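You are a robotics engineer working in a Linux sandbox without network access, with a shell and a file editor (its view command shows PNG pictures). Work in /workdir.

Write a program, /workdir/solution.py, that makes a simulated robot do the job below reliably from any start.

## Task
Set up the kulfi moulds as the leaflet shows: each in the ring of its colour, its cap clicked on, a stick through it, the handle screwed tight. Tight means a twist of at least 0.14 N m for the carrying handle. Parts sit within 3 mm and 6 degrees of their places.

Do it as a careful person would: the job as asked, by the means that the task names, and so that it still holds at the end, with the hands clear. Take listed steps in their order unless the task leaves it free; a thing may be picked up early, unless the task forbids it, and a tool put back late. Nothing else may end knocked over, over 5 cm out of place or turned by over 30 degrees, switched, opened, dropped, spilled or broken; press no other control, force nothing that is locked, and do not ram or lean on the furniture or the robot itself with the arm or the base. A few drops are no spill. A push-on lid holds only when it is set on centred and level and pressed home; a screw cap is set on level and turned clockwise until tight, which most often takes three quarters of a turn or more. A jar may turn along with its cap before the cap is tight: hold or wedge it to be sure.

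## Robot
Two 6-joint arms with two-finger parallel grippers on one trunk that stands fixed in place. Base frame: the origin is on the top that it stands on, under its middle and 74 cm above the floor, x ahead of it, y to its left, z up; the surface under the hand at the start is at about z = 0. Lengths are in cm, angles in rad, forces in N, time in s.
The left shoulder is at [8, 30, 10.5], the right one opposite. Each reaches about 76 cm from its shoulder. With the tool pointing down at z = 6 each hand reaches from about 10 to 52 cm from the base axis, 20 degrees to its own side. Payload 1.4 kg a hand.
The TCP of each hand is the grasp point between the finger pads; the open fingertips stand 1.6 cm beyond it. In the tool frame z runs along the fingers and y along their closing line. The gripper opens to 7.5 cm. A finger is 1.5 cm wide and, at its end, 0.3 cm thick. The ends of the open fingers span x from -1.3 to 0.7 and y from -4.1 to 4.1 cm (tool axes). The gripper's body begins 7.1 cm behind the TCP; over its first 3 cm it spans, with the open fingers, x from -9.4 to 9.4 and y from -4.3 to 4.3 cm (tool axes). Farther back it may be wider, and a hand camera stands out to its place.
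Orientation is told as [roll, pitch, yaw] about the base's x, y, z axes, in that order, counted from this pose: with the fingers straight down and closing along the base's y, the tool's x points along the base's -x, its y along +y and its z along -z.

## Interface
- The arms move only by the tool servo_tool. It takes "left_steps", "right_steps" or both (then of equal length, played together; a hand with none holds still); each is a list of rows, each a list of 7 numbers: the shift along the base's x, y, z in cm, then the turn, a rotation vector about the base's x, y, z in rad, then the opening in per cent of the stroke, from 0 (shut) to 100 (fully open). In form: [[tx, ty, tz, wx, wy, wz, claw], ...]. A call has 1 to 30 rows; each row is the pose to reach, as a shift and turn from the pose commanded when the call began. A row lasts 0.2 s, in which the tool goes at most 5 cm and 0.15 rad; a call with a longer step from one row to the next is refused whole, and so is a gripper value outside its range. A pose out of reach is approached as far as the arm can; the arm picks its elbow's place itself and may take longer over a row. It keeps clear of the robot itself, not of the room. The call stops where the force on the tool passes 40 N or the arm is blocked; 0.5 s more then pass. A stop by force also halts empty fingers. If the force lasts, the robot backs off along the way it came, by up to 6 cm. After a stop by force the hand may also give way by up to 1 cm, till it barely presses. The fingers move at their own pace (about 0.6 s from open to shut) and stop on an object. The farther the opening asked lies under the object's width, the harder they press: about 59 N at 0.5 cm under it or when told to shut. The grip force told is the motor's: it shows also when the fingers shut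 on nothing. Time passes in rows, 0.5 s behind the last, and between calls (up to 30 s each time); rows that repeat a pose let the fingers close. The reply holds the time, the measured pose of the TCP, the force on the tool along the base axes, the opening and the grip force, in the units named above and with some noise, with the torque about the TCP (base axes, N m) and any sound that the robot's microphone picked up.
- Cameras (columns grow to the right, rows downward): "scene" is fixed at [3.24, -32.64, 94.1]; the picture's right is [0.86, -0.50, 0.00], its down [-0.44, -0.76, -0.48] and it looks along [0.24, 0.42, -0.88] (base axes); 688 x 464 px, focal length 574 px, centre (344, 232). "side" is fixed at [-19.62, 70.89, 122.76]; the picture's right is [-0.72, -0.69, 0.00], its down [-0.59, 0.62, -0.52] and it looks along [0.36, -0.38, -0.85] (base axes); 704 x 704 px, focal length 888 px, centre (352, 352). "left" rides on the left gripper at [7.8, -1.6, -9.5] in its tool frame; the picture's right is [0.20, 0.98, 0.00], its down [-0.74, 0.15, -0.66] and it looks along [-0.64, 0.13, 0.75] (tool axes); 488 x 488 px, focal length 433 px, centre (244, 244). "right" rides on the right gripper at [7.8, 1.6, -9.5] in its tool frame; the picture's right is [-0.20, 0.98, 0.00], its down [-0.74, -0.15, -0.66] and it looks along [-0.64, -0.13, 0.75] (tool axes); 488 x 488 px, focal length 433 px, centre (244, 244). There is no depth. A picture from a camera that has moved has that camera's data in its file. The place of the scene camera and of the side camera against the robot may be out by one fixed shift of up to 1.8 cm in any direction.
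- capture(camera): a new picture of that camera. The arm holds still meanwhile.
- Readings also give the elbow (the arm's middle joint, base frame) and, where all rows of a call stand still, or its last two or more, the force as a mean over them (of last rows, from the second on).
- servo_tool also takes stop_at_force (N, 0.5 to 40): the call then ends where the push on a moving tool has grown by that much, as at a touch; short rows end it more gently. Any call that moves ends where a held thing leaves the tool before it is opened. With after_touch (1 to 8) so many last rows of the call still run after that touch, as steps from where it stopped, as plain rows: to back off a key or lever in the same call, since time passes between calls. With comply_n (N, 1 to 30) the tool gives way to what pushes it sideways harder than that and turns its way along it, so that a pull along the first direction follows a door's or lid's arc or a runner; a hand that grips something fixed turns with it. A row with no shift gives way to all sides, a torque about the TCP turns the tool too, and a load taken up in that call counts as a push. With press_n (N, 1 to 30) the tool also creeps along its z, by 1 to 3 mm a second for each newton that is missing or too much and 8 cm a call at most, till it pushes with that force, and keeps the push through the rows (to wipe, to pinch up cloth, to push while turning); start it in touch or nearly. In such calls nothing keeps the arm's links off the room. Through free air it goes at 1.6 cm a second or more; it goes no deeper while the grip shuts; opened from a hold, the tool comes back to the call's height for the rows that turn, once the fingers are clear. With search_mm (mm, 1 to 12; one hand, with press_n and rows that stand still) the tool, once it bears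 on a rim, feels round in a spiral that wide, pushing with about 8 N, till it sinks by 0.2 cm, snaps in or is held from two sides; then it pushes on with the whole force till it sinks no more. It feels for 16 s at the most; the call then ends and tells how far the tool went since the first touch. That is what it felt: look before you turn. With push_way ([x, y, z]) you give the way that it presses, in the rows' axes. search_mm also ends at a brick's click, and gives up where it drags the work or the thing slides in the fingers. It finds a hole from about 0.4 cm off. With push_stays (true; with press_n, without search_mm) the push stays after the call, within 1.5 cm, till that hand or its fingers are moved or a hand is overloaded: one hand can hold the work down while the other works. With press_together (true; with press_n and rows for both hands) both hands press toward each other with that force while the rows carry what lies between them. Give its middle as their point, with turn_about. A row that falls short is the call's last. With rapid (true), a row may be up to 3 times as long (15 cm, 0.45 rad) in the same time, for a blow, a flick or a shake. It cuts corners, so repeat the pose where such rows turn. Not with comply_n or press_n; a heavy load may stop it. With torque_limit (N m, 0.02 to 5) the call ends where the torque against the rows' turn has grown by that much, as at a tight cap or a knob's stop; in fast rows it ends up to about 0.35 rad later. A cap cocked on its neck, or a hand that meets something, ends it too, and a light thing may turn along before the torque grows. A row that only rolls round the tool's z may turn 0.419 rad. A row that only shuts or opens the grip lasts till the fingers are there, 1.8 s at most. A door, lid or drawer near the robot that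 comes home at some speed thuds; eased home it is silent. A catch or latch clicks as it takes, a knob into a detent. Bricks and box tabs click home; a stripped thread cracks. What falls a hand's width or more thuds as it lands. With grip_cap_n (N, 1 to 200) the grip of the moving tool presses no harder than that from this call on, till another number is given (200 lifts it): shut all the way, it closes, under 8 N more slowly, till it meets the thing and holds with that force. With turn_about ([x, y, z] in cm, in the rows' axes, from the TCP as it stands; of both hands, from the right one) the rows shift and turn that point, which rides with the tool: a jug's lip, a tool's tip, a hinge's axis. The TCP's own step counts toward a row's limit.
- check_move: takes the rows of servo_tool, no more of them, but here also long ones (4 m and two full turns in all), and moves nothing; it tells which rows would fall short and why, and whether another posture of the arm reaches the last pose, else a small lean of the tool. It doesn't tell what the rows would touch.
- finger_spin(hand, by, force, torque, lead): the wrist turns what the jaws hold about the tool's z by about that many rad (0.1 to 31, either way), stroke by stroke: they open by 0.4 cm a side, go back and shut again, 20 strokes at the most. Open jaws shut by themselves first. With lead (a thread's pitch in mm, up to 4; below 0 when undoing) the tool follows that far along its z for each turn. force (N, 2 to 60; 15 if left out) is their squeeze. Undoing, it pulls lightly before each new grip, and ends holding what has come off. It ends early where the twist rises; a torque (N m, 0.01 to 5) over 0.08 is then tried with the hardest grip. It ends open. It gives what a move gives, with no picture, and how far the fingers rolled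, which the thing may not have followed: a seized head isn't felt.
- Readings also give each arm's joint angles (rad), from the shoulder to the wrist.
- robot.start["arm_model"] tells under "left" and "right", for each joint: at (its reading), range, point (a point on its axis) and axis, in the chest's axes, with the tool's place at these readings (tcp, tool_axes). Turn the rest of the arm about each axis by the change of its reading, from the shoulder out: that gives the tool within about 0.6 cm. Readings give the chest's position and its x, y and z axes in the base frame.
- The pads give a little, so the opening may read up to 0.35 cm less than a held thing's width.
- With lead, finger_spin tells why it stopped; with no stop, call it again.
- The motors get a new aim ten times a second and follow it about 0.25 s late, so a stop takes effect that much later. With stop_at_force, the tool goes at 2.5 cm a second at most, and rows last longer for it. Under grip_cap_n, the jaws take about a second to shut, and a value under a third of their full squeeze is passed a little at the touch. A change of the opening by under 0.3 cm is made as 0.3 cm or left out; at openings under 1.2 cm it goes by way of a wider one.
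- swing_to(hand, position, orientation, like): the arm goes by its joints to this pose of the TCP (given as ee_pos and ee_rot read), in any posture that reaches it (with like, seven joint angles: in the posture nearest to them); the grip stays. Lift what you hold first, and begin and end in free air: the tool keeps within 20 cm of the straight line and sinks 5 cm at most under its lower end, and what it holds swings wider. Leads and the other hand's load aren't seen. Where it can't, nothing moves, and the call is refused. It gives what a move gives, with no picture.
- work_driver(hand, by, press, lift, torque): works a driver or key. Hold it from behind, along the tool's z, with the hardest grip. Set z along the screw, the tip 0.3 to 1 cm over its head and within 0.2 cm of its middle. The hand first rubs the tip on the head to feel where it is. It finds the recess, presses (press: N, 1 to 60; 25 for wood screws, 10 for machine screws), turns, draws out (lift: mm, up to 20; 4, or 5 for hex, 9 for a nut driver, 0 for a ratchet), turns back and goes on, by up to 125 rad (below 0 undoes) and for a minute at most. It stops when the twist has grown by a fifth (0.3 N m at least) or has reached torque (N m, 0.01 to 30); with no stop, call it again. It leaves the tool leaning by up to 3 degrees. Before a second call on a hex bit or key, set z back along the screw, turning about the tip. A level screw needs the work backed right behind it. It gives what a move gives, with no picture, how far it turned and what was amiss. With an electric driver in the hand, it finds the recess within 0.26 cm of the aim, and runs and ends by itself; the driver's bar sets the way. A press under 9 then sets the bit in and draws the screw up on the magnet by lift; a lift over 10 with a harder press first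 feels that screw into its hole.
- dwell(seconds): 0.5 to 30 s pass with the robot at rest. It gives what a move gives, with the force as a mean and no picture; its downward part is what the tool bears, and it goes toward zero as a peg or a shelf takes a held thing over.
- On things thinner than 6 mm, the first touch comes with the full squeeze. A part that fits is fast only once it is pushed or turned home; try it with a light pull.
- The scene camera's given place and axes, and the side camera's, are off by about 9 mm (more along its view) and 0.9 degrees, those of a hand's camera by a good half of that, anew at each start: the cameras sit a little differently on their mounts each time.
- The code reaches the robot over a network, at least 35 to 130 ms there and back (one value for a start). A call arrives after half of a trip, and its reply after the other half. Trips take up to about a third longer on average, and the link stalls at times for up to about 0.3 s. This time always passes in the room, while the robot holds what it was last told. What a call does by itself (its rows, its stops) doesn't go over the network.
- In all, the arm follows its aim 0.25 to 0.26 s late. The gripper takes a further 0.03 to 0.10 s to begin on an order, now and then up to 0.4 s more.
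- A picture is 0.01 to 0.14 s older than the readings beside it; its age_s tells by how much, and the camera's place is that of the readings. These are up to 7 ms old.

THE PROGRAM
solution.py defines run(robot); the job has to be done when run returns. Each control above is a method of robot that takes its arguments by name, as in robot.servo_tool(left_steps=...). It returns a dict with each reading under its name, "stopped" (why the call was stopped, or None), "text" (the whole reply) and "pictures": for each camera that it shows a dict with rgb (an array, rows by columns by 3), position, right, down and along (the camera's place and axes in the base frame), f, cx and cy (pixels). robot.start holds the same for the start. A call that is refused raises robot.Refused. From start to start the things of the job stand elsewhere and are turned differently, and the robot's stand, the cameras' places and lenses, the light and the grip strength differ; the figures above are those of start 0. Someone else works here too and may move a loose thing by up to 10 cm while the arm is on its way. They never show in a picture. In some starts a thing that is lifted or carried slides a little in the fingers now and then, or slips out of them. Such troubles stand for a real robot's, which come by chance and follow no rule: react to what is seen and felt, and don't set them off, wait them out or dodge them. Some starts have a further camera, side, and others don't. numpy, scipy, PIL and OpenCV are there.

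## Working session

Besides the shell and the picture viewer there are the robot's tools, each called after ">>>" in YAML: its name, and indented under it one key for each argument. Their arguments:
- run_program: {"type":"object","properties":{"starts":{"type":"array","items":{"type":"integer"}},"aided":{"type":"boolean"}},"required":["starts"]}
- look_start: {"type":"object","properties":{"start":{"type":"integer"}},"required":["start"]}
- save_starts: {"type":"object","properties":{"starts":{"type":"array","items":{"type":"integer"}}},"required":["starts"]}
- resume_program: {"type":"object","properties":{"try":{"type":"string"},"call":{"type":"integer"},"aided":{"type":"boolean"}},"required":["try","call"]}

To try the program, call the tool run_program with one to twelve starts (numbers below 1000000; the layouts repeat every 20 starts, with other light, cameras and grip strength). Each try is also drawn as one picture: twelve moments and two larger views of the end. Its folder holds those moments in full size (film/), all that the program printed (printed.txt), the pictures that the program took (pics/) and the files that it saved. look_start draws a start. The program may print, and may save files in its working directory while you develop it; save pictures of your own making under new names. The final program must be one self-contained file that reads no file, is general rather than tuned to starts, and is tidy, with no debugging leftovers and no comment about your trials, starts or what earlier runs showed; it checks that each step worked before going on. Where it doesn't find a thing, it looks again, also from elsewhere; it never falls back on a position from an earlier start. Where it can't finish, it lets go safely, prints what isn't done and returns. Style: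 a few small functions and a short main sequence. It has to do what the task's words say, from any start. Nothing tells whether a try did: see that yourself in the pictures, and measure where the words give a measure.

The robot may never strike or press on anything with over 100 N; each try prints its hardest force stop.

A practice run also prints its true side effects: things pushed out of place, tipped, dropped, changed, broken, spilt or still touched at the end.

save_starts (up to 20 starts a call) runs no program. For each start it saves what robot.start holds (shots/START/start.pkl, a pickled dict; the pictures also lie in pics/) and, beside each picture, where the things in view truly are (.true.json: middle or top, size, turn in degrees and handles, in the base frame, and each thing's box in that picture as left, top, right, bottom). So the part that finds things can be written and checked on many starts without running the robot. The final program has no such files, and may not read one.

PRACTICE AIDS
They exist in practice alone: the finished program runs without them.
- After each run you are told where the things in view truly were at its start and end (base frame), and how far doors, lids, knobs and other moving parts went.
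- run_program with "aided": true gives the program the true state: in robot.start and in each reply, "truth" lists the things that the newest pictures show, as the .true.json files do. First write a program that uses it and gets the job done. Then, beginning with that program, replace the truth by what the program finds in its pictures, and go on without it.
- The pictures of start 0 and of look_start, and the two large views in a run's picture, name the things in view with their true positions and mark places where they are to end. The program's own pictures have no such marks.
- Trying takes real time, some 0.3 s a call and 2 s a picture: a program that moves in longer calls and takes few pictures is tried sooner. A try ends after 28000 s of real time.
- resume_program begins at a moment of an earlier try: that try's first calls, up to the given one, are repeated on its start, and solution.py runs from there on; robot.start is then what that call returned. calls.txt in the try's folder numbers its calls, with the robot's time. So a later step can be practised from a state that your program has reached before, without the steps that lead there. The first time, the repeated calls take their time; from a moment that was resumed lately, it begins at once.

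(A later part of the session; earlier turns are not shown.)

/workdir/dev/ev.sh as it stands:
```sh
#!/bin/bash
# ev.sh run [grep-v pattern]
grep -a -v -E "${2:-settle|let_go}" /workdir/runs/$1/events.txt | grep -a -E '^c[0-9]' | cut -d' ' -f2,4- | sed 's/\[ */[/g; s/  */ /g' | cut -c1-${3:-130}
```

```bash
cd /workdir; cat dev/l2.py; cat dev/w2.py | head -120; nproc; for r in 034_start80 034_start81; do echo == $r; dev/ev.sh $r 'settle|let_go|miss|ready|dipped|enter|press' 150 | tail -n 120; done
```

```text
exec(open('/workdir/dev/lib.py').read())
import os
def L(r): return pickle.load(open(f'/workdir/runs/{r}/log.pkl','rb'))
def getview(r,kv,lg=None):
    lg=lg or L(r);p=lg['pics'][kv['n']]
    pic=dict(p['pic']);pic['rgb']=np.array(Image.open(picfile(r,lg,kv['n'])).convert('RGB'))
    v=View(pic,kv['pose'],kv['grey']);v.free=np.unpackbits(kv['free'])[:v.free.size].reshape(v.free.shape).copy();v.cam=p['cam'];v.n=kv['n'];return v
def picfile(r,lg,n):
    f=[x for x in sorted(glob.glob(f'/workdir/runs/{r}/pics/*.png'),key=lambda x:int(x.split('/')[-1].split('_')[0])) if not x.split('/')[-1].startswith('000_')]
    return f[n if lg['pics'][0]['call']<10 else n-len(lg['pics'])]
def fakejob(st,lg0=None):
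    pass
_map=Scene.map_fixtures
def _m(s,o): VIEWS['survey']=[keepview(v) for v in o.views];_map(s,o)
Scene.map_fixtures=_m
_search=Scene.search
def _s(s,p,o,*a):
    f=_search(s,p,o,*a);ev('search',p,len(o.views),f and round(f.merit,2),f and err(placed(p,f.pose)));return f
Scene.search=_s
_cal=HandCamera.calibrate
def _c(s,*a):
    r=_cal(s,*a);ev('cal',s.arm.side,pos(r[0]),r[1].round(1),TRUTH.get('kulfi stand',{}).get('centre'));return r
HandCamera.calibrate=_c
def shapename(shape):
    for n,x in list(globals().items()):
        if x is shape: return n
        if isinstance(x,type) and getattr(x,'top',None) is shape: return n+'.top'
    return '?'
def mark(kind,shape,shade,guess,v,slack,f):
    MARKS.append(dict(kind=kind,view=keepview(v),shape=shapename(shape),shade=shade,guess=guess,slack=slack,pose=f.pose,support=f.support,seen=f.seen,merit=getattr(f,'filled',0),uv=v.pixels(apply(f.pose,shape.outline(pos(inv(f.pose)@v.pose))[0])).astype(np.float32)))
    ev(kind,shapename(shape),shade,f'f{getattr(f,"filled",0):.2f} s{f.support:.2f} n{f.seen}',f.x[:3],(f.x[3:6]/DEG).round(1))
Fit.__init__=_fit
_lc=look_closely
def look_closely(shape,shade,guess,views,slack):
    f=_lc(shape,shade,guess,views,slack)
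    for view in views: mark('fit',shape,shade,guess,view,slack,f)
    return f
_fs=Scene.fit_stand
def _f(s,view,guess,*a):
    f=_fs(s,view,guess,*a);seated=[p for p in s.moulds+s.caps+s.sticks if p.done]
    shape=Group([RING]*6+[PLATE]+[p.top for p in seated],[*RING_PLACES,(0,0,0)]+[RING_PLACES[p.ring]+p.rest*UP for p in seated])
    mark('fit',shape,'stand',guess,view,a,f);return f
Scene.fit_stand=_f
def wrap(cls,name,after=None):
    f=getattr(cls,name)
    def g(s,*a,**k):
        r=f(s,*a,**k);ev('.'+name,*(after(s,r,*a) if after else ()));return r
    setattr(cls,name,g)
def tiltof(P): return round(np.arccos(min(1,abs(P[2,2])))/DEG)
wrap(Job,'take',lambda s,r,m,*a:(m.part,m.hand.side,'cost',round(m.cost,1),'tilt',tiltof(m.hand.pose),'w',m.hand.width,'held',pos(inv(m.hand.held))))
wrap(Job,'spot',lambda s,r,h,p,*a:(p,err(p)))
wrap(Job,'find_seat',lambda s,r,h,*a:(h.q,'tilt',tiltof(h.pose)))
wrap(Job,'let_go')
wrap(Job,'watch',lambda s,r,h,p,*a:(pos(s.other(h).pose@s.other(h).camera.mount)-p,))
wrap(Job,'straighten',lambda s,r,m:(m.part,))
wrap(Arm,'settle',lambda s,r,g,p=(0,0,0):(difference(g@shift(p),s.pose@shift(p))*[1,1,1,57,57,57],s.force))
def findstate(robot):
    import glob
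    best=(9,);qs=[Arm(robot,side).q for side in('left','right')]
    for f in sorted(glob.glob('/workdir/runs/*/states.pkl'))[::-1][:40]:
        S=pickle.load(open(f,'rb'))
        for st in S:
            e=abs(st['time']-robot.start['time_s'])*.05+max(abs(q-d['q']).max() for q,d in zip(qs,st['hands']))
            if e<best[0]-1e-6: best=(e,S,st,f)
    ev('state',best[0],best[3],best[2]['time'],robot.start['time_s'])
    if best[0]>.15: raise RuntimeError('no state')
    return best[1:3]
def restore(robot):
    S,st=findstate(robot);C0[0]=st['call'];NOW[0]=st['time']
    job=Job.__new__(Job);job.robot=robot;sc=job.scene=Scene();job.corrections=st['corr'];job.missed=[];job.setbacks=Counter()
    sc.stand,sc.spots=st['stand'],st['spots']
    if 'fixtures' in st: st['leaflet'],st['holder']=st['fixtures'][:2],st['fixtures'][2:]
    for n in('boards','leaflet','holder','clutter'): setattr(sc,n,[Solid(*x) for x in st[n]])
    for p,d in zip(sc.parts,st['parts']): vars(p).update(d)
    job.hands=[]
    for side,d,d0 in zip(('left','right'),st['hands'],S[0]['hands']):
        h=Hand.__new__(Hand);Arm.__init__(h,robot,side);c=h.camera=HandCamera.__new__(HandCamera);c.arm=h;c.mount,c.told,c.grey=d['mount'],d['told'],d['grey']
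        h.base,h.offset,h.aim,h.opening,h.held,h.lookouts=d['base'],d['offset'],d['aim'],d['opening'],d['held'],d0['lookouts']
        h.part=None if d['part'] is None else sc.parts[d['part']];h.parking=PARKINGS[0]*[-1,1,1,1,1,1];job.hands.append(h)
    y=pos(S[0]['stand'])[1]+ELBOW_ROOM;job.wall=Solid(shift([30,y+10,0]),(200,10,200));job.hands[0].parking=PARKINGS[int(y<72)]
    return job
def report(job):
    st=TRUTH.get('kulfi stand');out=[]
    print(len(PICS),'pics',len(CALLS),'calls',round(NOW[0]),'s; not done:',[str(p) for p in job.scene.parts if not p.done])

_nm=next_move
def next_move(job,parts):
    t=time.process_time();move=_nm(job,parts);move and ev('MOVE',len(STATES)-1,'call',STATES[-1]['call'],move.part,move.hand.side,round(move.cost,1),move.goal is not None and pos(move.goal),round(time.process_time()-t,1));return move
_fi=Failed.__init__
def _fail(s,*a): FAILS[0]+=1;ev('FAILED',*a);_fi(s,*a)
Failed.__init__=_fail
2
== 034_start80
p125 ## None ['stops so far: 1']
p125 ## None ['stops so far: 1']
p125 ## None ['stops so far: 1']
p125 ## None ['stops so far: 1']
p125 ## None ['stops so far: 1']
p125 ## None ['stops so far: 1']
p125 ## None ['stops so far: 1']
p125 ## None ['stops so far: 1']
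p125 ## None ['stops so far: 1']
p125 FAILED something is in the way of taking the green cap
p125 MOVE 20 call 589 green cap right 20.3 [12. -7.2 0. ] 2.7
p125 ## None ['stops so far: 1']
p126 fit CAP green f0.87 s0.76 n38 [0.19 -0.24 -0.02] [-0.2 -0.1 -0.1]
p126 .spot green cap 
p126 ## None ['stops so far: 1']
p127 fit CAP green f0.98 s0.85 n66 [-0.12 -0.02 0.13] [0.2 0.1 0.2]
p127 .spot green cap 
p127 ## None ['stops so far: 1']
p128 fit CAP green f0.93 s0.68 n39 [-0.02 0.04 0.02] [0. -0.1 -0. ]
p128 .spot green cap 
p128 ## None ['stops so far: 1']
p128 ## None ['stops so far: 1']
p128 ## None ['stops so far: 1']
p128 ## None ['stops so far: 1']
p128 ## None ['stops so far: 1']
p128 ## None ['stops so far: 1']
p128 ## None ['stops so far: 1']
p128 ## None ['stops so far: 1']
p128 ## None ['stops so far: 1']
p128 ## None ['stops so far: 1']
p128 FAILED something is in the way of taking the green cap
p128 MOVE 21 call 605 green cap right 20.3 [12. -7.2 0. ] 3.1
p128 ## None ['stops so far: 1']
p129 fit CAP green f0.98 s0.86 n63 [-0.08 0.21 -0.16] [-0.2 0.3 -0. ]
p129 .spot green cap 
p129 ## None ['stops so far: 1']
p130 fit CAP green f0.40 s0.66 n29 [0.2 -0.08 -0.01] [-0.1 -0.3 -0.1]
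p130 .spot green cap 
p130 ## None ['stops so far: 1']
p130 ## None ['stops so far: 1']
p130 ## None ['stops so far: 1']
p130 ## None ['stops so far: 1']
p130 ## None ['stops so far: 1']
p130 ## None ['stops so far: 1']
p130 ## None ['stops so far: 1']
p130 ## None ['stops so far: 1']
p130 ## None ['stops so far: 1']
p130 ## None ['stops so far: 1']
p130 FAILED something is in the way of taking the green cap
p130 MOVE 22 call 619 green cap right 23.9 [12. -7.2 0. ] 2.5
p130 ## None ['stops so far: 1']
p131 fit CAP green f0.98 s0.85 n62 [0.03 0.48 -0.02] [0.1 0.3 0.1]
p131 .spot green cap 
p131 ## None ['stops so far: 1']
p132 fit CAP green f0.98 s0.84 n65 [0.09 0.01 0.06] [-0.1 0.2 0. ]
p132 .spot green cap 
p132 ## None ['stops so far: 1']
p132 ## None ['stops so far: 1']
p132 ## None ['stops so far: 1']
p132 ## None ['stops so far: 1']
p132 ## None ['stops so far: 1']
p132 ## None ['stops so far: 1']
p132 ## None ['stops so far: 1']
p132 ## None ['stops so far: 1']
p132 ## None ['stops so far: 1']
p132 ## None ['stops so far: 1']
p132 ## None ['stops so far: 1']
p132 .take green cap right cost 23.9 tilt 15 w 5.27 held [0.06 0. 2.36]
p132 ## None ['stops so far: 1']
p132 FAILED the right hand hasn't got the green cap
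p132 FAILED the right hand hasn't got the green cap
p132 ## None ['stops so far: 1']
p132 ## None ['stops so far: 1']
p132 ## None ['stops so far: 1']
p132 ## None ['stops so far: 1']
p133 ## None ['stops so far: 1']
p134 ## None ['stops so far: 1']
p135 ## None ['stops so far: 1']
p136 ## None ['stops so far: 1']
p137 ## None ['stops so far: 1']
p137 ## None ['stops so far: 1']
p137 ## None ['stops so far: 1']
p138 ## None ['stops so far: 1']
p139 ## None ['stops so far: 1']
p139 ## None ['stops so far: 1']
p140 ## None ['stops so far: 1']
p141 ## None ['stops so far: 1']
p142 search green cap 10 0.42 
p142 ## None ['stops so far: 1']
p142 ## None ['stops so far: 1']
p142 ## None ['stops so far: 1']
p143 ## None ['stops so far: 1']
p144 ## None ['stops so far: 1']
p145 ## None ['stops so far: 1']
p146 search green cap 14 0.47 
p146 MOVE 23 call 638 green cap left 4.9 False 0.2
p146 ## None ['stops so far: 1']
p146 ## None ['stops so far: 1']
p146 ## None ['stops so far: 1']
p146 ## None ['stops so far: 1']
p147 fit CAP green f0.75 s0.59 n122 [-0.38 -0.1 -0.28] [0.1 -1.1 -0.1]
p147 .spot green cap 
p147 ## None ['stops so far: 1']
p148 fit CAP green f0.63 s0.59 n117 [-0.02 0.28 0.23] [0.8 -0.7 0.5]
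p148 .spot green cap 
p148 ## None ['stops so far: 1']
p148 ## None ['stops so far: 1']
p148 ## None ['stops so far: 1']
p148 ## None ['stops so far: 1']
p148 ## None ['stops so far: 1']
p148 ## None ['stops so far: 1']
p148 ## None ['stops so far: 1']
p148 ## None ['stops so far: 1']
p148 ## None ['stops so far: 1']
p148 ## None ['stops so far: 1']
p148 FAILED something is in the way of taking the green cap
p148 FAILED not every cap could be put in its place
p148 ## None ['stops so far: 1']
p148 ## None ['stops so far: 1']
p148 cpu 100 MB 269
== 034_start81
p161 fit STICK wood f0.97 s0.84 n65 [0.02 -0.01 -0.06] [-0.1 -0. 0.1]
p161 fit STICK wood f0.97 s0.84 n65 [0.02 -0.01 -0.06] [-0.1 -0. 0.1]
p162 fit ? stand f0.00 s0.71 n441 [-0.01 -0.02 -0.09] [0. -0.6 0.1]
p162 fit CAP yellow f0.99 s0.77 n75 [-0.01 0.01 0.01] [0.1 -0.1 0. ]
p163 fit ? stand f0.00 s0.62 n940 [0.21 0.04 0.02] [-0.3 -0.6 -0.2]
p163 fit CAP yellow f0.96 s0.80 n114 [0. 0.05 -0. ] [-0.5 -0.3 -0. ]
p163 fit STICK wood f0.98 s0.83 n65 [-0.08 0.02 0.05] [0.2 -0.3 -0.1]
p163 fit STICK wood f0.98 s0.83 n65 [-0.08 0.02 0.05] [0.2 -0.3 -0.1]
p163 stick [-0.01 -0.06 7.49] [0.7 0.4 1.4]
p163 MOVE 22 call 769 blue stick right 1.7 False 0.1
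p164 fit STICK_IN_HOLDER wood f0.99 s0.84 n84 [0.14 0.33 -0.09] [-0.3 0.4 0. ]
p164 .spot blue stick 
p165 fit STICK_IN_HOLDER wood f0.99 s0.82 n83 [-0.35 0.09 0.09] [0.3 1.5 -0. ]
p165 .spot blue stick 
p165 .take blue stick right cost 1.7 tilt 21 w 0.48 held [-0.52 0. 7.32]
p166 fit STICK wood f0.99 s0.88 n35 [-0.17 -0.06 -0.09] [0.1 -0.6 -0. ]
p166 fit ? stand f0.00 s0.71 n513 [-0.26 0.29 -0.11] [0. -0.2 -0.5]
p166 fit CAP blue f0.99 s0.74 n89 [0.02 -0.03 0.01] [-0.9 -0.4 -0. ]
p166 .find_seat [0.73 0.02 1.46 1.33 -0.27 0.87] tilt 22
p166 .watch [-0.67 25.68 7.11]
p167 fit ? stand f0.00 s0.72 n480 [0.08 0.04 -0.09] [0.2 -0.4 0.1]
p167 fit CAP blue f0.99 s0.78 n88 [0. 0. 0.01] [-0.3 -0.1 -0. ]
p168 fit ? stand f0.00 s0.65 n1038 [0.15 -0.41 0.06] [-0.1 -0.2 0.2]
p168 fit CAP blue f0.99 s0.78 n123 [0.01 0.15 0. ] [0.5 0.1 0. ]
p168 fit STICK wood f0.99 s0.70 n67 [0.13 0.03 -0.56] [0.1 -1. -0.1]
p168 fit STICK wood f0.99 s0.70 n67 [0.13 0.03 -0.56] [0.1 -1. -0.1]
p169 fit ? stand f0.00 s0.68 n454 [0.02 -0.23 -0.08] [0.1 -0.3 -0.4]
p169 fit CAP blue f0.99 s0.72 n92 [-0. 0.02 0.01] [0.1 -0.1 0. ]
p170 fit ? stand f0.00 s0.65 n1033 [0.15 -0.19 0.07] [-0.2 -0.2 0.6]
p170 fit CAP blue f0.99 s0.72 n112 [0.02 0.15 0. ] [0.6 0.2 0. ]
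p170 fit STICK wood f0.95 s0.78 n66 [0.01 0.01 0.06] [0.1 -0.9 -0. ]
p170 fit STICK wood f0.95 s0.78 n66 [0.01 0.01 0.06] [0.1 -0.9 -0. ]
p171 fit ? stand f0.00 s0.69 n461 [0.08 -0. -0.01] [0.2 -0.4 0.1]
p171 fit CAP blue f0.99 s0.76 n88 [-0.01 0.01 0.01] [-0. 0. -0.]
p172 fit ? stand f0.00 s0.65 n1042 [0.07 -0.19 0.03] [-0.2 -0.2 0.5]
p172 fit CAP blue f0.99 s0.75 n123 [0.02 0.19 0.01] [0.5 0.3 0. ]
p172 fit STICK wood f0.95 s0.77 n67 [0.01 0.01 -0.03] [0.2 -1. -0.1]
p172 fit STICK wood f0.95 s0.77 n67 [0.01 0.01 -0.03] [0.2 -1. -0.1]
p172 stick [0.04 0.02 7.43] [-1. 0.7 1. ]
p172 MOVE 23 call 811 green stick right 2.0 False 0.1
p173 fit STICK_IN_HOLDER wood f0.99 s0.81 n84 [-0.27 0.39 -0.16] [-0.6 0.7 -0. ]
p173 .spot green stick 
p174 fit STICK_IN_HOLDER wood f0.99 s0.80 n84 [0.09 0.15 -0.02] [-0.7 0.6 -0. ]
p174 .spot green stick 
p174 .take green stick right cost 2.0 tilt 21 w 0.48 held [-0.44 0. 7.43]
p175 fit STICK wood f0.99 s0.89 n37 [0.04 -0.04 -0.17] [0.2 -1.2 -0.1]
p175 fit ? stand f0.00 s0.70 n341 [-0.07 0.11 0.03] [0.1 -1. 0.5]
p175 fit CAP green f0.98 s0.78 n88 [-0.01 -0. 0. ] [-0.3 0.1 0. ]
p175 .find_seat [0.21 -0.12 1.6 1.2 0.07 -0.12] tilt 22
p175 .watch [-9.5 28.94 9.04]
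p176 fit ? stand f0.00 s0.82 n174 [-0.04 -0.02 0.08] [-0.1 -0.8 -0. ]
p176 fit CAP green f0.99 s0.81 n72 [-0.02 0. 0. ] [-0.1 0.3 0. ]
p177 fit ? stand f0.00 s0.61 n1022 [0.23 -0.17 0.01] [-0.2 -0.4 -0.2]
p177 fit CAP green f0.97 s0.75 n114 [0.01 0.03 -0. ] [-0.1 -0.7 0. ]
p177 fit STICK wood f0.93 s0.82 n70 [0.22 0.11 -0.67] [0.1 0.5 -0. ]
p177 fit STICK wood f0.93 s0.82 n70 [0.22 0.11 -0.67] [0.1 0.5 -0. ]
p178 fit ? stand f0.00 s0.80 n207 [0.09 0.13 0.14] [0.1 -0.9 0.1]
p178 fit CAP green f0.99 s0.83 n80 [-0.01 0. 0. ] [-0.1 0.1 0. ]
p179 fit ? stand f0.00 s0.60 n1035 [0.17 -0.28 -0. ] [-0.2 -0.4 -0.3]
p179 fit CAP green f0.96 s0.76 n108 [0.01 0.06 -0. ] [-0.1 -0.7 0. ]
p179 fit STICK wood f0.89 s0.85 n71 [-0.03 0. 0.05] [-0.2 0.7 0.1]
p179 fit STICK wood f0.89 s0.85 n71 [-0.03 0. 0.05] [-0.2 0.7 0.1]
p180 fit ? stand f0.00 s0.82 n198 [-0. -0.11 0.14] [0.1 -0.9 0. ]
p180 fit CAP green f0.99 s0.81 n80 [-0.01 0.01 0. ] [0.1 0.1 -0. ]
p181 fit ? stand f0.00 s0.62 n1045 [0.19 -0.19 0.01] [-0.3 -0.5 -0.3]
p181 fit CAP green f0.96 s0.80 n108 [0.01 0.09 -0. ] [-0.1 -0.9 0. ]
p181 fit STICK wood f0.94 s0.85 n70 [-0.01 -0.04 -0.03] [0.1 -0.1 -0. ]
p181 fit STICK wood f0.94 s0.85 n70 [-0.01 -0.04 -0.03] [0.1 -0.1 -0. ]
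p181 stick [0. 0.05 7.51] [3.9 0.4 1.3]
p191 search white stick 10 0.63 
p191 MOVE 24 call 853 pink stick right 26.0 [28.77 3.76 1.2 ] 2.4
p192 fit STICK wood f0.99 s0.56 n66 [0.3 -0.09 -0.05] [0.1 -0.6 -1. ]
p192 .spot pink stick 
p193 fit STICK wood f0.99 s0.48 n71 [-0.05 0.2 0.01] [-0. 0.1 0.4]
p193 .spot pink stick 
p193 FAILED something is in the way of taking the pink stick
p193 MOVE 25 call 888 pink stick right 31.9 [28.77 3.76 1.2 ] 2.6
p194 fit STICK wood f0.99 s0.50 n68 [-0.17 -0.1 0.01] [-0.1 0.7 -0.5]
p194 .spot pink stick 
p195 fit STICK wood f0.99 s0.49 n73 [-0.03 0.1 0.02] [-0.1 0.8 0.6]
p195 .spot pink stick 
p195 FAILED something is in the way of taking the pink stick
p195 MOVE 26 call 902 pink stick right 29.9 [28.77 3.76 1.2 ] 2.1
p196 fit STICK wood f0.99 s0.52 n70 [-0.1 -0.03 -0.15] [0.1 -0.5 -0.7]
p196 .spot pink stick 
p197 fit STICK wood f0.99 s0.49 n72 [-0.06 0.13 0.05] [-0.2 1.6 1. ]
p197 .spot pink stick 
p197 FAILED something is in the way of taking the pink stick
p197 MOVE 27 call 913 pink stick right 32.5 [28.77 3.76 1.2 ] 2.1
p198 fit STICK wood f0.99 s0.51 n70 [-0.07 -0.18 -0.02] [-0.1 0.4 -0.3]
p198 .spot pink stick 
p199 fit STICK wood f0.99 s0.47 n74 [0.05 0.14 0.06] [-0.1 1. 0.5]
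p199 search pink stick 1 0.06 
p199 fit STICK wood f0.99 s0.47 n73 [-0.03 0.1 0.03] [-0. 0.1 -0.9]
p199 FAILED the pink stick isn't where it was
p204 MOVE 28 call 917 pink stick right 3.8 False 0.0
p205 fit STICK_IN_HOLDER wood f0.97 s0.80 n83 [-1.12 -0.68 -0.25] [1.1 2.4 0.1]
p205 .spot pink stick 
p206 fit STICK_IN_HOLDER wood f0.72 s0.33 n83 [0.29 0.14 0.12] [-0.1 -0.6 0. ]
p206 FAILED the pink stick isn't where it was
p221 search pink stick 10 0.72 
p221 MOVE 29 call 932 pink stick right 43.2 [28.77 3.76 1.2 ] 4.5
p222 fit STICK wood f0.99 s0.51 n68 [-0.24 0.02 -0.03] [0. -0.3 -0.1]
p222 .spot pink stick 
p223 fit STICK wood f0.99 s0.45 n72 [0.05 -0.1 -0.03] [0.2 -2.1 -2.1]
p223 search pink stick 1 0.1 
p223 fit STICK wood f0.99 s0.45 n72 [0.04 -0.12 -0.04] [0.2 -2. -1.8]
p223 FAILED the pink stick isn't where it was
p238 search pink stick 10 0.65 
p238 MOVE 30 call 971 pink stick right 42.1 [28.77 3.76 1.2 ] 4.1
p239 fit STICK wood f0.99 s0.51 n66 [-0.15 -0.05 -0.01] [-0. 0. -0.8]
p239 .spot pink stick 
p240 fit STICK wood f0.99 s0.44 n70 [-0. -0.15 0.01] [-0.2 1.5 0.4]
p240 search pink stick 1 0.05 
p240 fit STICK wood f0.99 s0.44 n70 [0.02 -0.14 -0.01] [-0.1 1. 0.1]
p240 FAILED the pink stick isn't where it was
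p255 search pink stick 10 0.55 
p255 FAILED no way to take the pink stick home
p255 FAILED not every stick could be put in its place
p255 cpu 161 MB 255
```

```bash
cd /workdir; for r in 034_start81 034_start80 034_start85 034_start87; do echo == $r; grep -a -E 'MOVE|FAILED|search|\.take|##.*(blocked|force|thud)' runs/$r/events.txt | grep -a -v '## None' | sed 's/\[ */[/g; s/  */ /g' | cut -c1-130 | awk 'BEGIN{p=0} /FAILED/{p=1} {if(p)print; else last=$0}' | head -70; done
```

```text
== 034_start81
c81 p27 t210 FAILED something is in the way of taking the yellow mould
c81 p27 t210 MOVE 1 call 81 orange mould right 0.6 False 0.3
c88 p29 t221 .take orange mould right cost 0.6 tilt 27 w 4.08 held [-0.31 0. 7.3 ]
c119 p32 t255 MOVE 2 call 119 green mould right 0.6 False 0.3
c128 p34 t268 .take green mould right cost 0.6 tilt 26 w 4.18 held [-0.14 0. 7.54]
c149 p36 t297 MOVE 3 call 149 white mould right 0.9 False 0.2
c157 p38 t312 .take white mould right cost 0.9 tilt 24 w 4.15 held [-0.17 0. 7.24]
c178 p40 t337 MOVE 4 call 178 yellow mould right 1.7 False 0.1
c188 p42 t353 .take yellow mould right cost 1.7 tilt 26 w 4.18 held [-0.22 0. 7.49]
c218 p45 t390 MOVE 5 call 218 pink mould left 6.7 False 0.1
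c226 p47 t409 .take pink mould left cost 6.7 tilt 21 w 4.22 held [-0.28 0. 7.08]
c261 p51 t451 MOVE 6 call 261 blue mould left 5.5 [18.89 3.88 2.03] 3.6
c268 p53 t469 .take blue mould left cost 5.5 tilt 27 w 4.22 held [0.17 0. 7.36]
c276 p54 t484 MOVE 7 call 276 blue mould left 3.3 False 0.0
c284 p56 t503 .take blue mould left cost 3.3 tilt 36 w 4.11 held [-0.38 0. 7.14]
c335 p67 t606 MOVE 9 call 335 handle left 7.0 False 0.0
c335 p67 t606 MOVE 10 call 335 yellow cap right 2.6 False 0.4
c347 p69 t629 .take yellow cap right cost 2.6 tilt 8 w 4.96 held [-0.46 0. 1.82]
c370 p72 t656 MOVE 11 call 370 pink cap right 3.0 False 0.3
c379 p74 t672 .take pink cap right cost 3.0 tilt 8 w 4.96 held [-0.29 0. 1.65]
c399 p76 t701 MOVE 12 call 399 orange cap right 3.0 False 0.2
c407 p78 t714 .take orange cap right cost 3.0 tilt 6 w 4.96 held [-0.41 0. 1.47]
c427 p81 t741 MOVE 13 call 427 blue cap right 3.1 False 0.2
c435 p83 t756 .take blue cap right cost 3.1 tilt 7 w 5.0 held [-0.38 0. 1.57]
c472 p87 t801 MOVE 14 call 472 green cap right 3.3 False 0.2
c483 p89 t819 .take green cap right cost 3.3 tilt 8 w 5.0 held [-0.43 0. 1.82]
c503 p91 t848 MOVE 15 call 503 white cap right 3.5 False 0.1
c511 p93 t862 .take white cap right cost 3.5 tilt 11 w 4.93 held [0.06 0. 1.68]
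c542 p100 t912 MOVE 17 call 542 white stick right 1.4 False 0.2
c547 p102 t932 FAILED the white stick isn't where it was
c581 p117 t1007 search white stick 10 0.3 
c585 p119 t1014 search white stick 12 0.17 
c613 p129 t1102 search white stick 22 0.26 
c620 p131 t1124 MOVE 18 call 547 white stick right 0.5 False 0.2
c633 p133 t1153 .take white stick right cost 0.5 tilt 28 w 0.48 held [-0.56 0. 6.59]
c664 p138 t1198 MOVE 19 call 664 orange stick right 1.6 False 0.2
c668 p139 t1212 FAILED the orange stick isn't where it was
c679 p144 t1236 MOVE 20 call 668 orange stick right 2.5 False 0.2
c693 p147 t1258 .take orange stick right cost 2.5 tilt 48 w 0.41 held [-0.59 0. 5.4 ]
c728 p154 t1310 MOVE 21 call 728 yellow stick right 0.9 False 0.2
c738 p156 t1334 .take yellow stick right cost 0.9 tilt 22 w 0.48 held [-0.31 0. 7.08]
c769 p163 t1379 MOVE 22 call 769 blue stick right 1.7 False 0.1
c779 p165 t1401 .take blue stick right cost 1.7 tilt 21 w 0.48 held [-0.52 0. 7.32]
c811 p172 t1446 MOVE 23 call 811 green stick right 2.0 False 0.1
c820 p174 t1470 .take green stick right cost 2.0 tilt 21 w 0.48 held [-0.44 0. 7.43]
c877 p191 t1565 search white stick 10 0.63 
c877 p191 t1565 MOVE 24 call 853 pink stick right 26.0 [28.77 3.76 1.2 ] 2.4
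c888 p193 t1587 FAILED something is in the way of taking the pink stick
c888 p193 t1587 MOVE 25 call 888 pink stick right 31.9 [28.77 3.76 1.2 ] 2.6
c902 p195 t1604 FAILED something is in the way of taking the pink stick
c902 p195 t1604 MOVE 26 call 902 pink stick right 29.9 [28.77 3.76 1.2 ] 2.1
c913 p197 t1618 FAILED something is in the way of taking the pink stick
c913 p197 t1618 MOVE 27 call 913 pink stick right 32.5 [28.77 3.76 1.2 ] 2.1
c917 p199 t1623 search pink stick 1 0.06 
c917 p199 t1623 FAILED the pink stick isn't where it was
c928 p204 t1651 MOVE 28 call 917 pink stick right 3.8 False 0.0
c932 p206 t1657 FAILED the pink stick isn't where it was
c966 p221 t1734 search pink stick 10 0.72 
c966 p221 t1734 MOVE 29 call 932 pink stick right 43.2 [28.77 3.76 1.2 ] 4.5
c971 p223 t1754 search pink stick 1 0.1 
c971 p223 t1754 FAILED the pink stick isn't where it was
c1003 p238 t1826 search pink stick 10 0.65 
c1003 p238 t1826 MOVE 30 call 971 pink stick right 42.1 [28.77 3.76 1.2 ] 4.1
c1009 p240 t1849 search pink stick 1 0.05 
c1009 p240 t1849 FAILED the pink stick isn't where it was
c1044 p255 t1926 search pink stick 10 0.55 
c1044 p255 t1926 FAILED no way to take the pink stick home
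c1044 p255 t1926 FAILED not every stick could be put in its place
== 034_start80
c470 p88 t833 FAILED the right hand hasn't got the green cap
c470 p88 t833 FAILED the right hand hasn't got the green cap
c496 p98 t885 search green cap 10 0.69 
c496 p98 t885 MOVE 15 call 473 green cap right 4.6 [12. -7.2 0. ] 2.4
c508 p103 t912 search green cap 1 0.6 
c508 p103 t912 FAILED the green cap has moved
c508 p103 t912 MOVE 16 call 508 green cap right 11.5 [12. -7.2 0. ] 2.2
c522 p105 t938 FAILED something is in the way of taking the green cap
c522 p105 t938 MOVE 17 call 522 green cap right 17.6 [12. -7.2 0. ] 2.5
c524 p106 t941 search green cap 1 0.67 
c538 p108 t963 FAILED the right hand hasn't got the green cap
c538 p108 t963 FAILED the right hand hasn't got the green cap
c563 p118 t1015 search green cap 10 0.29 
c568 p120 t1029 search green cap 12 0.52 
c568 p120 t1029 MOVE 18 call 541 green cap right 14.3 [12. -7.2 0. ] 3.0
c575 p123 t1044 ## stopped in row 3 (right hand): the arm was blocked (hand on something outside); the commanded pose is now the m
c575 p123 t1044 FAILED the right arm was stopped: stopped in row 3 (right hand): the arm was blocked (hand on something outside); 
c575 p123 t1044 MOVE 19 call 575 green cap right 25.8 [12. -7.2 0. ] 3.4
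c577 p124 t1050 search green cap 1 0.44 
c589 p125 t1064 FAILED something is in the way of taking the green cap
c589 p125 t1064 MOVE 20 call 589 green cap right 20.3 [12. -7.2 0. ] 2.7
c605 p128 t1083 FAILED something is in the way of taking the green cap
c605 p128 t1083 MOVE 21 call 605 green cap right 20.3 [12. -7.2 0. ] 3.1
c619 p130 t1101 FAILED something is in the way of taking the green cap
c619 p130 t1101 MOVE 22 call 619 green cap right 23.9 [12. -7.2 0. ] 2.5
c634 p132 t1125 .take green cap right cost 23.9 tilt 15 w 5.27 held [0.06 0. 2.36]
c635 p132 t1132 FAILED the right hand hasn't got the green cap
c635 p132 t1132 FAILED the right hand hasn't got the green cap
c661 p142 t1194 search green cap 10 0.42 
c671 p146 t1216 search green cap 14 0.47 
c671 p146 t1216 MOVE 23 call 638 green cap left 4.9 False 0.2
c688 p148 t1256 FAILED something is in the way of taking the green cap
c688 p148 t1256 FAILED not every cap could be put in its place
== 034_start85
c724 p136 t1290 FAILED the yellow stick doesn't go in
c734 p140 t1312 FAILED the pink stick can't be put there as it is held
c767 p149 t1366 MOVE 22 call 767 green stick right 3.0 False 0.2
c776 p151 t1387 .take green stick right cost 3.0 tilt 37 w 0.48 held [-0.6 0. 5.94]
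c809 p158 t1432 MOVE 23 call 809 pink stick left 3.5 False 0.1
c821 p160 t1455 .take pink stick left cost 3.5 tilt 45 w 0.48 held [-0.52 0. 5.37]
c864 p171 t1518 MOVE 24 call 864 yellow stick left 3.6 False 0.1
c874 p173 t1539 .take yellow stick left cost 3.6 tilt 46 w 0.46 held [-0.47 0. 5.8 ]
c940 p190 t1637 FAILED the yellow stick doesn't go in
c1013 p208 t1762 FAILED the yellow stick doesn't go in
c1097 p228 t1903 FAILED the yellow stick doesn't go in
c1114 p229 t1938 MOVE 25 call 1114 yellow stick right 9.3 False 0.1
c1123 p231 t1964 FAILED the right hand hasn't got the yellow stick
c1123 p231 t1964 FAILED the right hand hasn't got the yellow stick
c1159 p246 t2043 search yellow stick 10 0.42 
c1163 p248 t2055 search yellow stick 12 0.44 
c1171 p252 t2070 search yellow stick 16 0.55 
c1171 p252 t2070 MOVE 26 call 1126 yellow stick right 9.9 False 0.1
c1188 p254 t2108 .take yellow stick right cost 9.9 tilt 35 w 0.48 held [-1.55 0. 4.97]
c1303 p279 t2257 FAILED the yellow stick doesn't go in
c1408 p300 t2409 FAILED the place for the yellow stick is out of sight
c1450 p309 t2486 FAILED the stick is stuck
c1461 p310 t2511 MOVE 27 call 1461 yellow stick left 17.4 False 0.1
c1476 p312 t2543 .take yellow stick left cost 17.4 tilt 28 w 0.51 held [-1.5 0. 5.05]
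c1543 p327 t2638 FAILED the yellow stick doesn't go in
== 034_start87
c830 p173 t1388 FAILED the white stick doesn't go in
c847 p179 t1431 FAILED the yellow stick can't be put there as it is held
c866 p186 t1474 FAILED the white stick can't be put there as it is held
c874 p187 t1489 MOVE 23 call 874 yellow stick left 2.7 False 0.1
c884 p189 t1515 .take yellow stick left cost 2.7 tilt 39 w 0.49 held [-0.29 0. 6.43]
c915 p196 t1556 MOVE 24 call 915 white stick right 11.5 False 0.1
c923 p198 t1575 .take white stick right cost 11.5 tilt 37 w 0.49 held [-1.3 0. 4.87]
c1014 p221 t1724 FAILED the white stick doesn't go in
c1117 p250 t1896 FAILED the white stick doesn't go in
c1201 p269 t2030 FAILED the white stick doesn't go in
c1210 p270 t2051 MOVE 25 call 1210 white stick right 6.2 [14. 14.49 0.25] 2.7
c1213 p271 t2063 FAILED the white stick can't be taken as planned
c1213 p271 t2063 MOVE 26 call 1213 white stick right 26.8 False 1.6
c1221 p273 t2081 .take white stick right cost 26.8 tilt 1 w 0.48 held [-1.39 0. 4.36]
c1277 p286 t2186 FAILED the white stick doesn't go in
c1346 p303 t2301 FAILED the white stick doesn't go in
c1374 p312 t2367 FAILED the place for the white stick is out of sight
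c1383 p313 t2389 MOVE 27 call 1383 white stick left 7.3 False 0.0
c1393 p315 t2417 .take white stick left cost 7.3 tilt 25 w 0.49 held [-1.18 0. 4.8 ]
c1445 p335 t2565 FAILED the place for the white stick can't be made out
```

```bash
cd /workdir; cat > dev/e.sh <<'E'
#!/bin/bash
# e.sh run c0 c1 [grep -v]
grep -a -E '^c[0-9]' /workdir/runs/$1/events.txt | grep -a -v -E "## None|${4:-let_go}" | awk -v a=$2 -v b=$3 '{c=substr($1,2)+0; if(c>=a&&c<=b)print}' | sed 's/\[ */[/g; s/  */ /g' | cut -c1-${5:-140}
E
chmod +x dev/e.sh; dev/e.sh 034_start85 640 734 'let_go|fit \?' | uniq; echo; dev/e.sh 034_start85 874 945 'let_go|fit \?' | uniq
```

```text
c642 p118 t1182 fit STICK_IN_HOLDER wood f0.99 s0.65 n83 [0.21 0.12 -0.06] [0.3 0.7 -0.2]
c642 p118 t1182 .spot yellow stick 
c644 p119 t1184 fit STICK_IN_HOLDER wood f0.99 s0.87 n78 [-0.12 -0.06 0.01] [0.2 1.4 0. ]
c644 p119 t1184 .spot yellow stick 
c645 p119 t1186 .settle [0.01 0.04 0.19 -0.05 -0.2 0.26] [-0.8 0.8 0.6]
c647 p119 t1190 .take yellow stick right cost 1.9 tilt 29 w 0.48 held [-0.48 0. 6.63]
c649 p120 t1194 fit STICK wood f0.99 s0.91 n34 [-0.2 -0.02 0.21] [-0.2 1.1 0.1]
c649 p120 t1194 fit CAP yellow f0.99 s0.67 n95 [-0.01 -0. 0.01] [-0.2 0.2 0. ]
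c649 p120 t1194 .find_seat [1.02 0.41 1.04 1.32 -0.38 0.73] tilt 30
c651 p120 t1202 .watch [-11.94 19.86 13.39]
c656 p120 t1207 .settle [0.06 0.1 0.45 0.79 -0.3 0.17] [1.5 1.5 0.5]
c657 p121 t1207 fit CAP yellow f0.99 s0.76 n88 [-0.01 0. 0.01] [0.2 0.1 0. ]
c658 p122 t1207 fit CAP yellow f0.99 s0.77 n127 [-0.01 0.03 -0.01] [-0.4 -0.6 -0. ]
c658 p122 t1207 fit STICK wood f0.99 s0.83 n63 [0.15 0.04 -0.42] [0.1 -1.7 -0. ]
c658 p122 t1207 miss [-0.28 -0.13] 1.57 [-0.19 -1.86]
c663 p122 t1214 .settle [-0.05 0.02 -0.17 0.15 0.1 0.09] [-1.3 -1.1 -0.6]
c664 p123 t1214 fit CAP yellow f0.99 s0.74 n88 [-0.02 -0.01 0.01] [-0.3 0.1 -0. ]
c665 p124 t1214 fit CAP yellow f0.99 s0.74 n123 [-0.01 0.05 -0.01] [-0.2 -0.6 -0. ]
c665 p124 t1214 fit STICK wood f0.98 s0.79 n64 [-0.03 0.01 0.04] [0.3 -0.9 -0.2]
c665 p124 t1214 miss [-0.08 0.08] 0.91 [-0.43 -1.01]
c670 p124 t1222 ready [0.18 0.33 11.05] [-0.3 -0.4 0.3]
c672 p124 t1225 dipped [0.58 0.94 10.61] [-3.1 -3.1 2.9]
c673 p124 t1228 enter [1.32 1.79 10.23] [2.7 2.8 5.9]
c675 p124 t1231 .settle [0. 0.04 0.11 0.18 -0.18 -0.02] [0.3 1.3 -1.6]
c676 p125 t1231 fit CAP yellow f0.99 s0.44 n89 [0.26 0.32 -0. ] [-0.4 0.9 0. ]
c677 p126 t1231 fit CAP yellow f0.99 s0.69 n128 [0.16 0.46 -0. ] [-3.2 0.7 -0. ]
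c677 p126 t1231 fit STICK wood f0.99 s0.72 n61 [0.16 0.04 -0.47] [-0.1 0.2 0.1]
c677 p126 t1231 miss [-0.59 0.07] 2.23 [-1.39 1.46]
c679 p126 t1236 .settle [-0.02 -0.02 -0.17 -0.34 0.19 -0.02] [0.5 3.2 0.6]
c680 p127 t1236 fit CAP yellow f0.99 s0.40 n89 [0.06 0.46 -0. ] [-0.4 0.4 0. ]
c681 p128 t1236 fit CAP yellow f0.99 s0.69 n127 [0.15 0.48 -0. ] [-2.5 1. -0. ]
c681 p128 t1236 fit STICK wood f0.98 s0.68 n62 [0.01 0.06 0.02] [-0.4 0.5 0.2]
c681 p128 t1236 miss [0.1 -0.02] 0.79 [0.95 0.35]
c686 p128 t1243 ready [0.1 0.07 11.23] [-0.1 -1.2 1.1]
c688 p128 t1247 dipped [0.43 0.21 11.07] [-2.2 -4. 5.3]
c689 p128 t1250 enter [1.67 0.98 10.53] [-0.1 0. 11.5]
c693 p128 t1254 .settle [0.01 0.04 0.01 0.14 0.22 0.24] [2.8 3.7 1.2]
c694 p129 t1254 fit CAP yellow f0.99 s0.40 n84 [0.38 0.76 0. ] [-0.7 0.6 0. ]
c695 p130 t1254 fit CAP yellow f0.99 s0.45 n128 [0.93 0.99 0. ] [-0.5 0.7 0. ]
c695 p130 t1254 fit STICK wood f0.99 s0.77 n62 [-0.29 -0.09 0.34] [0.1 1.2 -0. ]
c695 p130 t1254 miss [0.53 -0.13] 1.67 [-0.13 0.83]
c700 p130 t1262 .settle [-0.01 0.18 0.13 0.42 0.02 0.04] [-1.1 -1.9 -0.4]
c701 p131 t1262 fit CAP yellow f0.99 s0.40 n99 [0.41 0.69 0. ] [-0.4 -0.4 -0. ]
c702 p132 t1262 fit CAP yellow f0.99 s0.40 n126 [0.93 0.95 0. ] [0. 0.7 0. ]
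c702 p132 t1262 fit STICK wood f0.96 s0.81 n64 [0.11 -0.02 0.22] [0.3 -1.6 -0.2]
c702 p132 t1262 miss [0.15 -0.26] 0.32 [0.34 -2.26]
c709 p132 t1272 .settle [0.1 0.15 -0.13 -0.69 2.06 -0.22] [1.6 1.2 0.4]
c710 p133 t1272 fit CAP yellow f0.99 s0.38 n96 [0.4 0.69 -0. ] [-0.9 -0.1 -0. ]
c711 p134 t1272 fit CAP yellow f0.99 s0.41 n128 [0.93 0.96 0. ] [-0.6 0.4 0. ]
c711 p134 t1272 fit STICK wood f0.98 s0.81 n63 [-0. 0.01 -0.02] [0.1 0.6 -0.1]
c711 p134 t1272 miss [-0.15 -0.15] 0.83 [0.15 -0.96]
c713 p134 t1276 .settle [0.02 -0.02 -0.36 -0.75 1.5 -0.13] [1.6 2.8 1.2]
c714 p135 t1276 fit CAP yellow f0.99 s0.37 n93 [0.38 0.73 0. ] [-1.2 0.2 -0. ]
c715 p136 t1276 fit CAP yellow f0.99 s0.40 n128 [0.93 0.93 -0. ] [-0.1 0.6 0. ]
c715 p136 t1276 fit STICK wood f0.98 s0.80 n64 [-0.05 -0.03 0.1 ] [-0.1 -0.9 0. ]
c715 p136 t1276 miss [-0.02 0.11] 1.1 [0.18 -2.09]
c720 p136 t1284 ready [-0.1 -0.13 10.57] [-0.8 -0.8 -0.4]
c722 p136 t1286 dipped [-0.21 -0.15 10.29] [0.2 -2.2 1.9]
c723 p136 t1288 enter [0.03 -0.21 10.2 ] [-2.1 0.3 12.7]
c724 p136 t1290 FAILED the yellow stick doesn't go in
c734 p140 t1312 fit CAP pink f0.99 s0.79 n456 [-0.07 -0.07 -0.03] [-0. -1.2 0. ]
c734 p140 t1312 inspect pink cap 0.79 0.99 [-0.11 -0.06 -0.03]
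c734 p140 t1312 FAILED the pink stick can't be put there as it is held

c874 p173 t1539 .take yellow stick left cost 3.6 tilt 46 w 0.46 held [-0.47 0. 5.8 ]
c876 p174 t1542 fit STICK wood f0.99 s0.86 n22 [0.34 -0.05 -0.13] [-0.1 -1.3 0.1]
c876 p174 t1542 fit CAP yellow f0.84 s0.28 n79 [-0.31 -0.21 0. ] [-0.2 -0.6 -0. ]
c876 p174 t1542 .find_seat [-0.74 0.31 1.21 1.4 0.01 -0.12] tilt 16
c878 p174 t1552 .watch [-15.78 -20.22 7.22]
c881 p174 t1555 .settle [0.04 -0.01 -0.01 -0.07 -0.16 -0.02] [1. -0.1 2. ]
c882 p175 t1555 fit CAP yellow f0.40 s0.00 n0 [0. 0. 0.] [0. 0. 0.]
c883 p176 t1555 fit CAP yellow f0.99 s0.39 n123 [-0.12 -0.28 -0. ] [0. 0.9 0. ]
c883 p176 t1555 fit STICK wood f0.93 s0.71 n56 [0.39 -0.04 -0.02] [-0. 0.4 0. ]
c883 p176 t1555 miss [-0.29 0.17] 1.65 [0.05 0.15]
c886 p176 t1561 .settle [-0.01 0.04 -0. 0.21 0.04 0.15] [-0.7 -0.6 -1.8]
c887 p177 t1561 fit CAP yellow f0.40 s0.00 n0 [0. 0. 0.] [0. 0. 0.]
c888 p178 t1561 fit CAP yellow f0.99 s0.38 n123 [0.49 0.08 -0. ] [0.5 0.2 0. ]
c888 p178 t1561 fit STICK wood f0.99 s0.66 n55 [-0.6 -0. -0.63] [-0.1 -0.5 0.1]
c888 p178 t1561 fit STICK wood f0.57 s0.33 n88 [1.08 0.18 0.45] [-1. 1.6 0. ]
c888 p178 t1561 fit STICK wood f0.60 s0.49 n55 [-0.04 0.27 -0.73] [-0.7 5.6 0.2]
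c888 p178 t1561 fit STICK wood f0.62 s0.60 n65 [0.82 0.15 -1.17] [-1.7 5.9 0.8]
c888 p178 t1561 fit STICK wood f0.69 s0.63 n64 [0.38 0.09 -1.1 ] [-1.1 5.4 0.7]
c888 p178 t1561 fit STICK wood f0.99 s0.67 n56 [0.03 -0.03 -1.38] [0.2 8.5 -0.2]
c888 p178 t1561 fit STICK wood f0.90 s0.68 n58 [0.14 -0. 0.09] [-0. -0.3 0. ]
c888 p178 t1561 fit STICK wood f0.88 s0.66 n57 [-0.39 0.01 0.8 ] [0. -5.6 -0.1]
c888 p178 t1561 fit STICK wood f0.59 s0.39 n81 [0.48 -0.06 1.08] [0.3 -1. -0.6]
c888 p178 t1561 fit STICK wood f0.55 s0.36 n86 [0.64 -0.11 1.38] [0.4 -2.1 -1.1]
c888 p178 t1561 fit STICK wood f0.56 s0.32 n88 [-0.64 -0.13 0.85] [0.1 -2.2 -0.3]
c888 p178 t1561 fit STICK wood f0.51 s0.34 n94 [1.05 -0.13 1.41] [0. -1.2 -0.6]
c888 p178 t1561 miss [-0.01 -0.03] 1.59 [0.48 0.52]
c893 p178 t1577 ready [0.02 0.04 11. ] [-1.3 1.5 -1.5]
c895 p178 t1580 dipped [0.39 -0.33 10.25] [-2.8 1.6 0.4]
c896 p178 t1582 enter [0.72 -0.8 10.11] [0.7 -1.6 3.5]
c900 p178 t1587 .settle [-0. -0.03 -0.1 0.25 0.14 -0.04] [-0.3 -0.4 -1.6]
c901 p179 t1587 fit CAP yellow f0.40 s0.00 n0 [0. 0. 0.] [0. 0. 0.]
c902 p180 t1587 fit CAP yellow f0.99 s0.38 n124 [0.84 -0.32 -0. ] [-0.1 0.2 0. ]
c902 p180 t1587 fit STICK wood f0.99 s0.75 n54 [0.2 0.04 0.31] [0. 0.6 -0. ]
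c902 p180 t1587 miss [0.05 0.08] 1.65 [0.76 -0.56]
c907 p180 t1594 .settle [-0.04 -0.07 0.17 -0.48 -0.11 -0.18] [-0.6 0.4 1.3]
c908 p181 t1594 fit CAP yellow f0.40 s0.52 n15 [0.65 -0.02 0. ] [0. 0.5 0. ]
c909 p182 t1594 fit CAP yellow f0.99 s0.40 n124 [1.01 -0.05 0. ] [-0. -1.4 -0. ]
c909 p182 t1594 fit STICK wood f0.98 s0.78 n60 [-0.44 0.02 0.11] [-0. -1.1 0. ]
c909 p182 t1594 miss [0.14 0.18] 0.75 [-0.44 0.11]
c911 p182 t1598 .settle [0.05 -0. 0.01 0.95 -0.49 0.39] [0. 0. 0.7]
c912 p183 t1598 fit CAP yellow f0.40 s0.44 n19 [0.46 0.4 0. ] [-0.4 0.4 0. ]
c913 p184 t1598 fit CAP yellow f0.99 s0.39 n124 [0.96 -0.11 0. ] [0.2 -0.9 -0. ]
c913 p184 t1598 fit STICK wood f0.99 s0.77 n61 [-0.01 -0. 0.07] [-0. 0.1 0. ]
c913 p184 t1598 miss [-0.01 0.05] 0.71 [-0.78 0.54]
c914 p184 t1601 ready [0.01 -0.01 11.07] [-0.3 -0.1 1.7]
c916 p184 t1604 dipped [0.13 -0.32 10.25] [-1. 0.1 2.3]
c917 p184 t1606 enter [0.79 -1.31 9.86] [-0.3 -0.3 4.2]
c923 p184 t1614 .settle [-0.02 0.08 -0.36 0.61 0.35 0.28] [-0.4 0.3 -2.3]
c924 p185 t1614 fit CAP yellow f0.40 s0.00 n0 [0. 0. 0.] [0. 0. 0.]
c925 p186 t1614 fit CAP yellow f0.81 s0.31 n123 [-0.04 0.44 0. ] [-0.2 -0.5 -0. ]
c925 p186 t1614 fit STICK wood f0.99 s0.85 n57 [0.26 0.02 0.71] [0.2 1.1 -0.2]
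c925 p186 t1614 miss [0.03 -0.14] 1.72 [-0.04 0.85]
c926 p186 t1618 .settle [0.02 -0.02 0.1 0.04 -0.26 -0.08] [0.3 -0.3 1.4]
c927 p187 t1618 fit CAP yellow f0.40 s0.58 n5 [0.57 0.28 0. ] [0. -0.1 -0. ]
c928 p188 t1618 fit CAP yellow f0.84 s0.34 n110 [0.59 0.49 0. ] [0.1 0. 0. ]
c928 p188 t1618 fit STICK wood f0.95 s0.76 n57 [-0.31 0.01 -0.44] [-0.3 -1.4 0.3]
c928 p188 t1618 miss [0.12 0.06] 0.93 [-0.62 -0.99]
c930 p188 t1622 .settle [-0.02 -0.02 -0.16 0.88 1.14 -0.21] [0.8 1.1 0.8]
c931 p189 t1622 fit CAP yellow f0.40 s0.48 n10 [0.58 0.45 0. ] [0. 0.1 0. ]
c932 p190 t1622 fit CAP yellow f0.72 s0.37 n123 [0.52 0.83 0. ] [-0. -0.4 -0. ]
c932 p190 t1622 fit STICK wood f0.98 s0.82 n59 [0.04 0.01 -0.01] [0. 0.7 -0. ]
c932 p190 t1622 miss [-0.1 0.04] 0.98 [-0.14 -0.23]
c936 p190 t1630 ready [0.05 0.02 11.06] [-0.1 1.2 -0.1]
c938 p190 t1633 dipped [0.05 -0.02 10.15] [-1.6 1.5 2. ]
c939 p190 t1635 enter [0.88 -0.85 9.82] [-0.3 0.4 4.5]
c940 p190 t1637 FAILED the yellow stick doesn't go in
```

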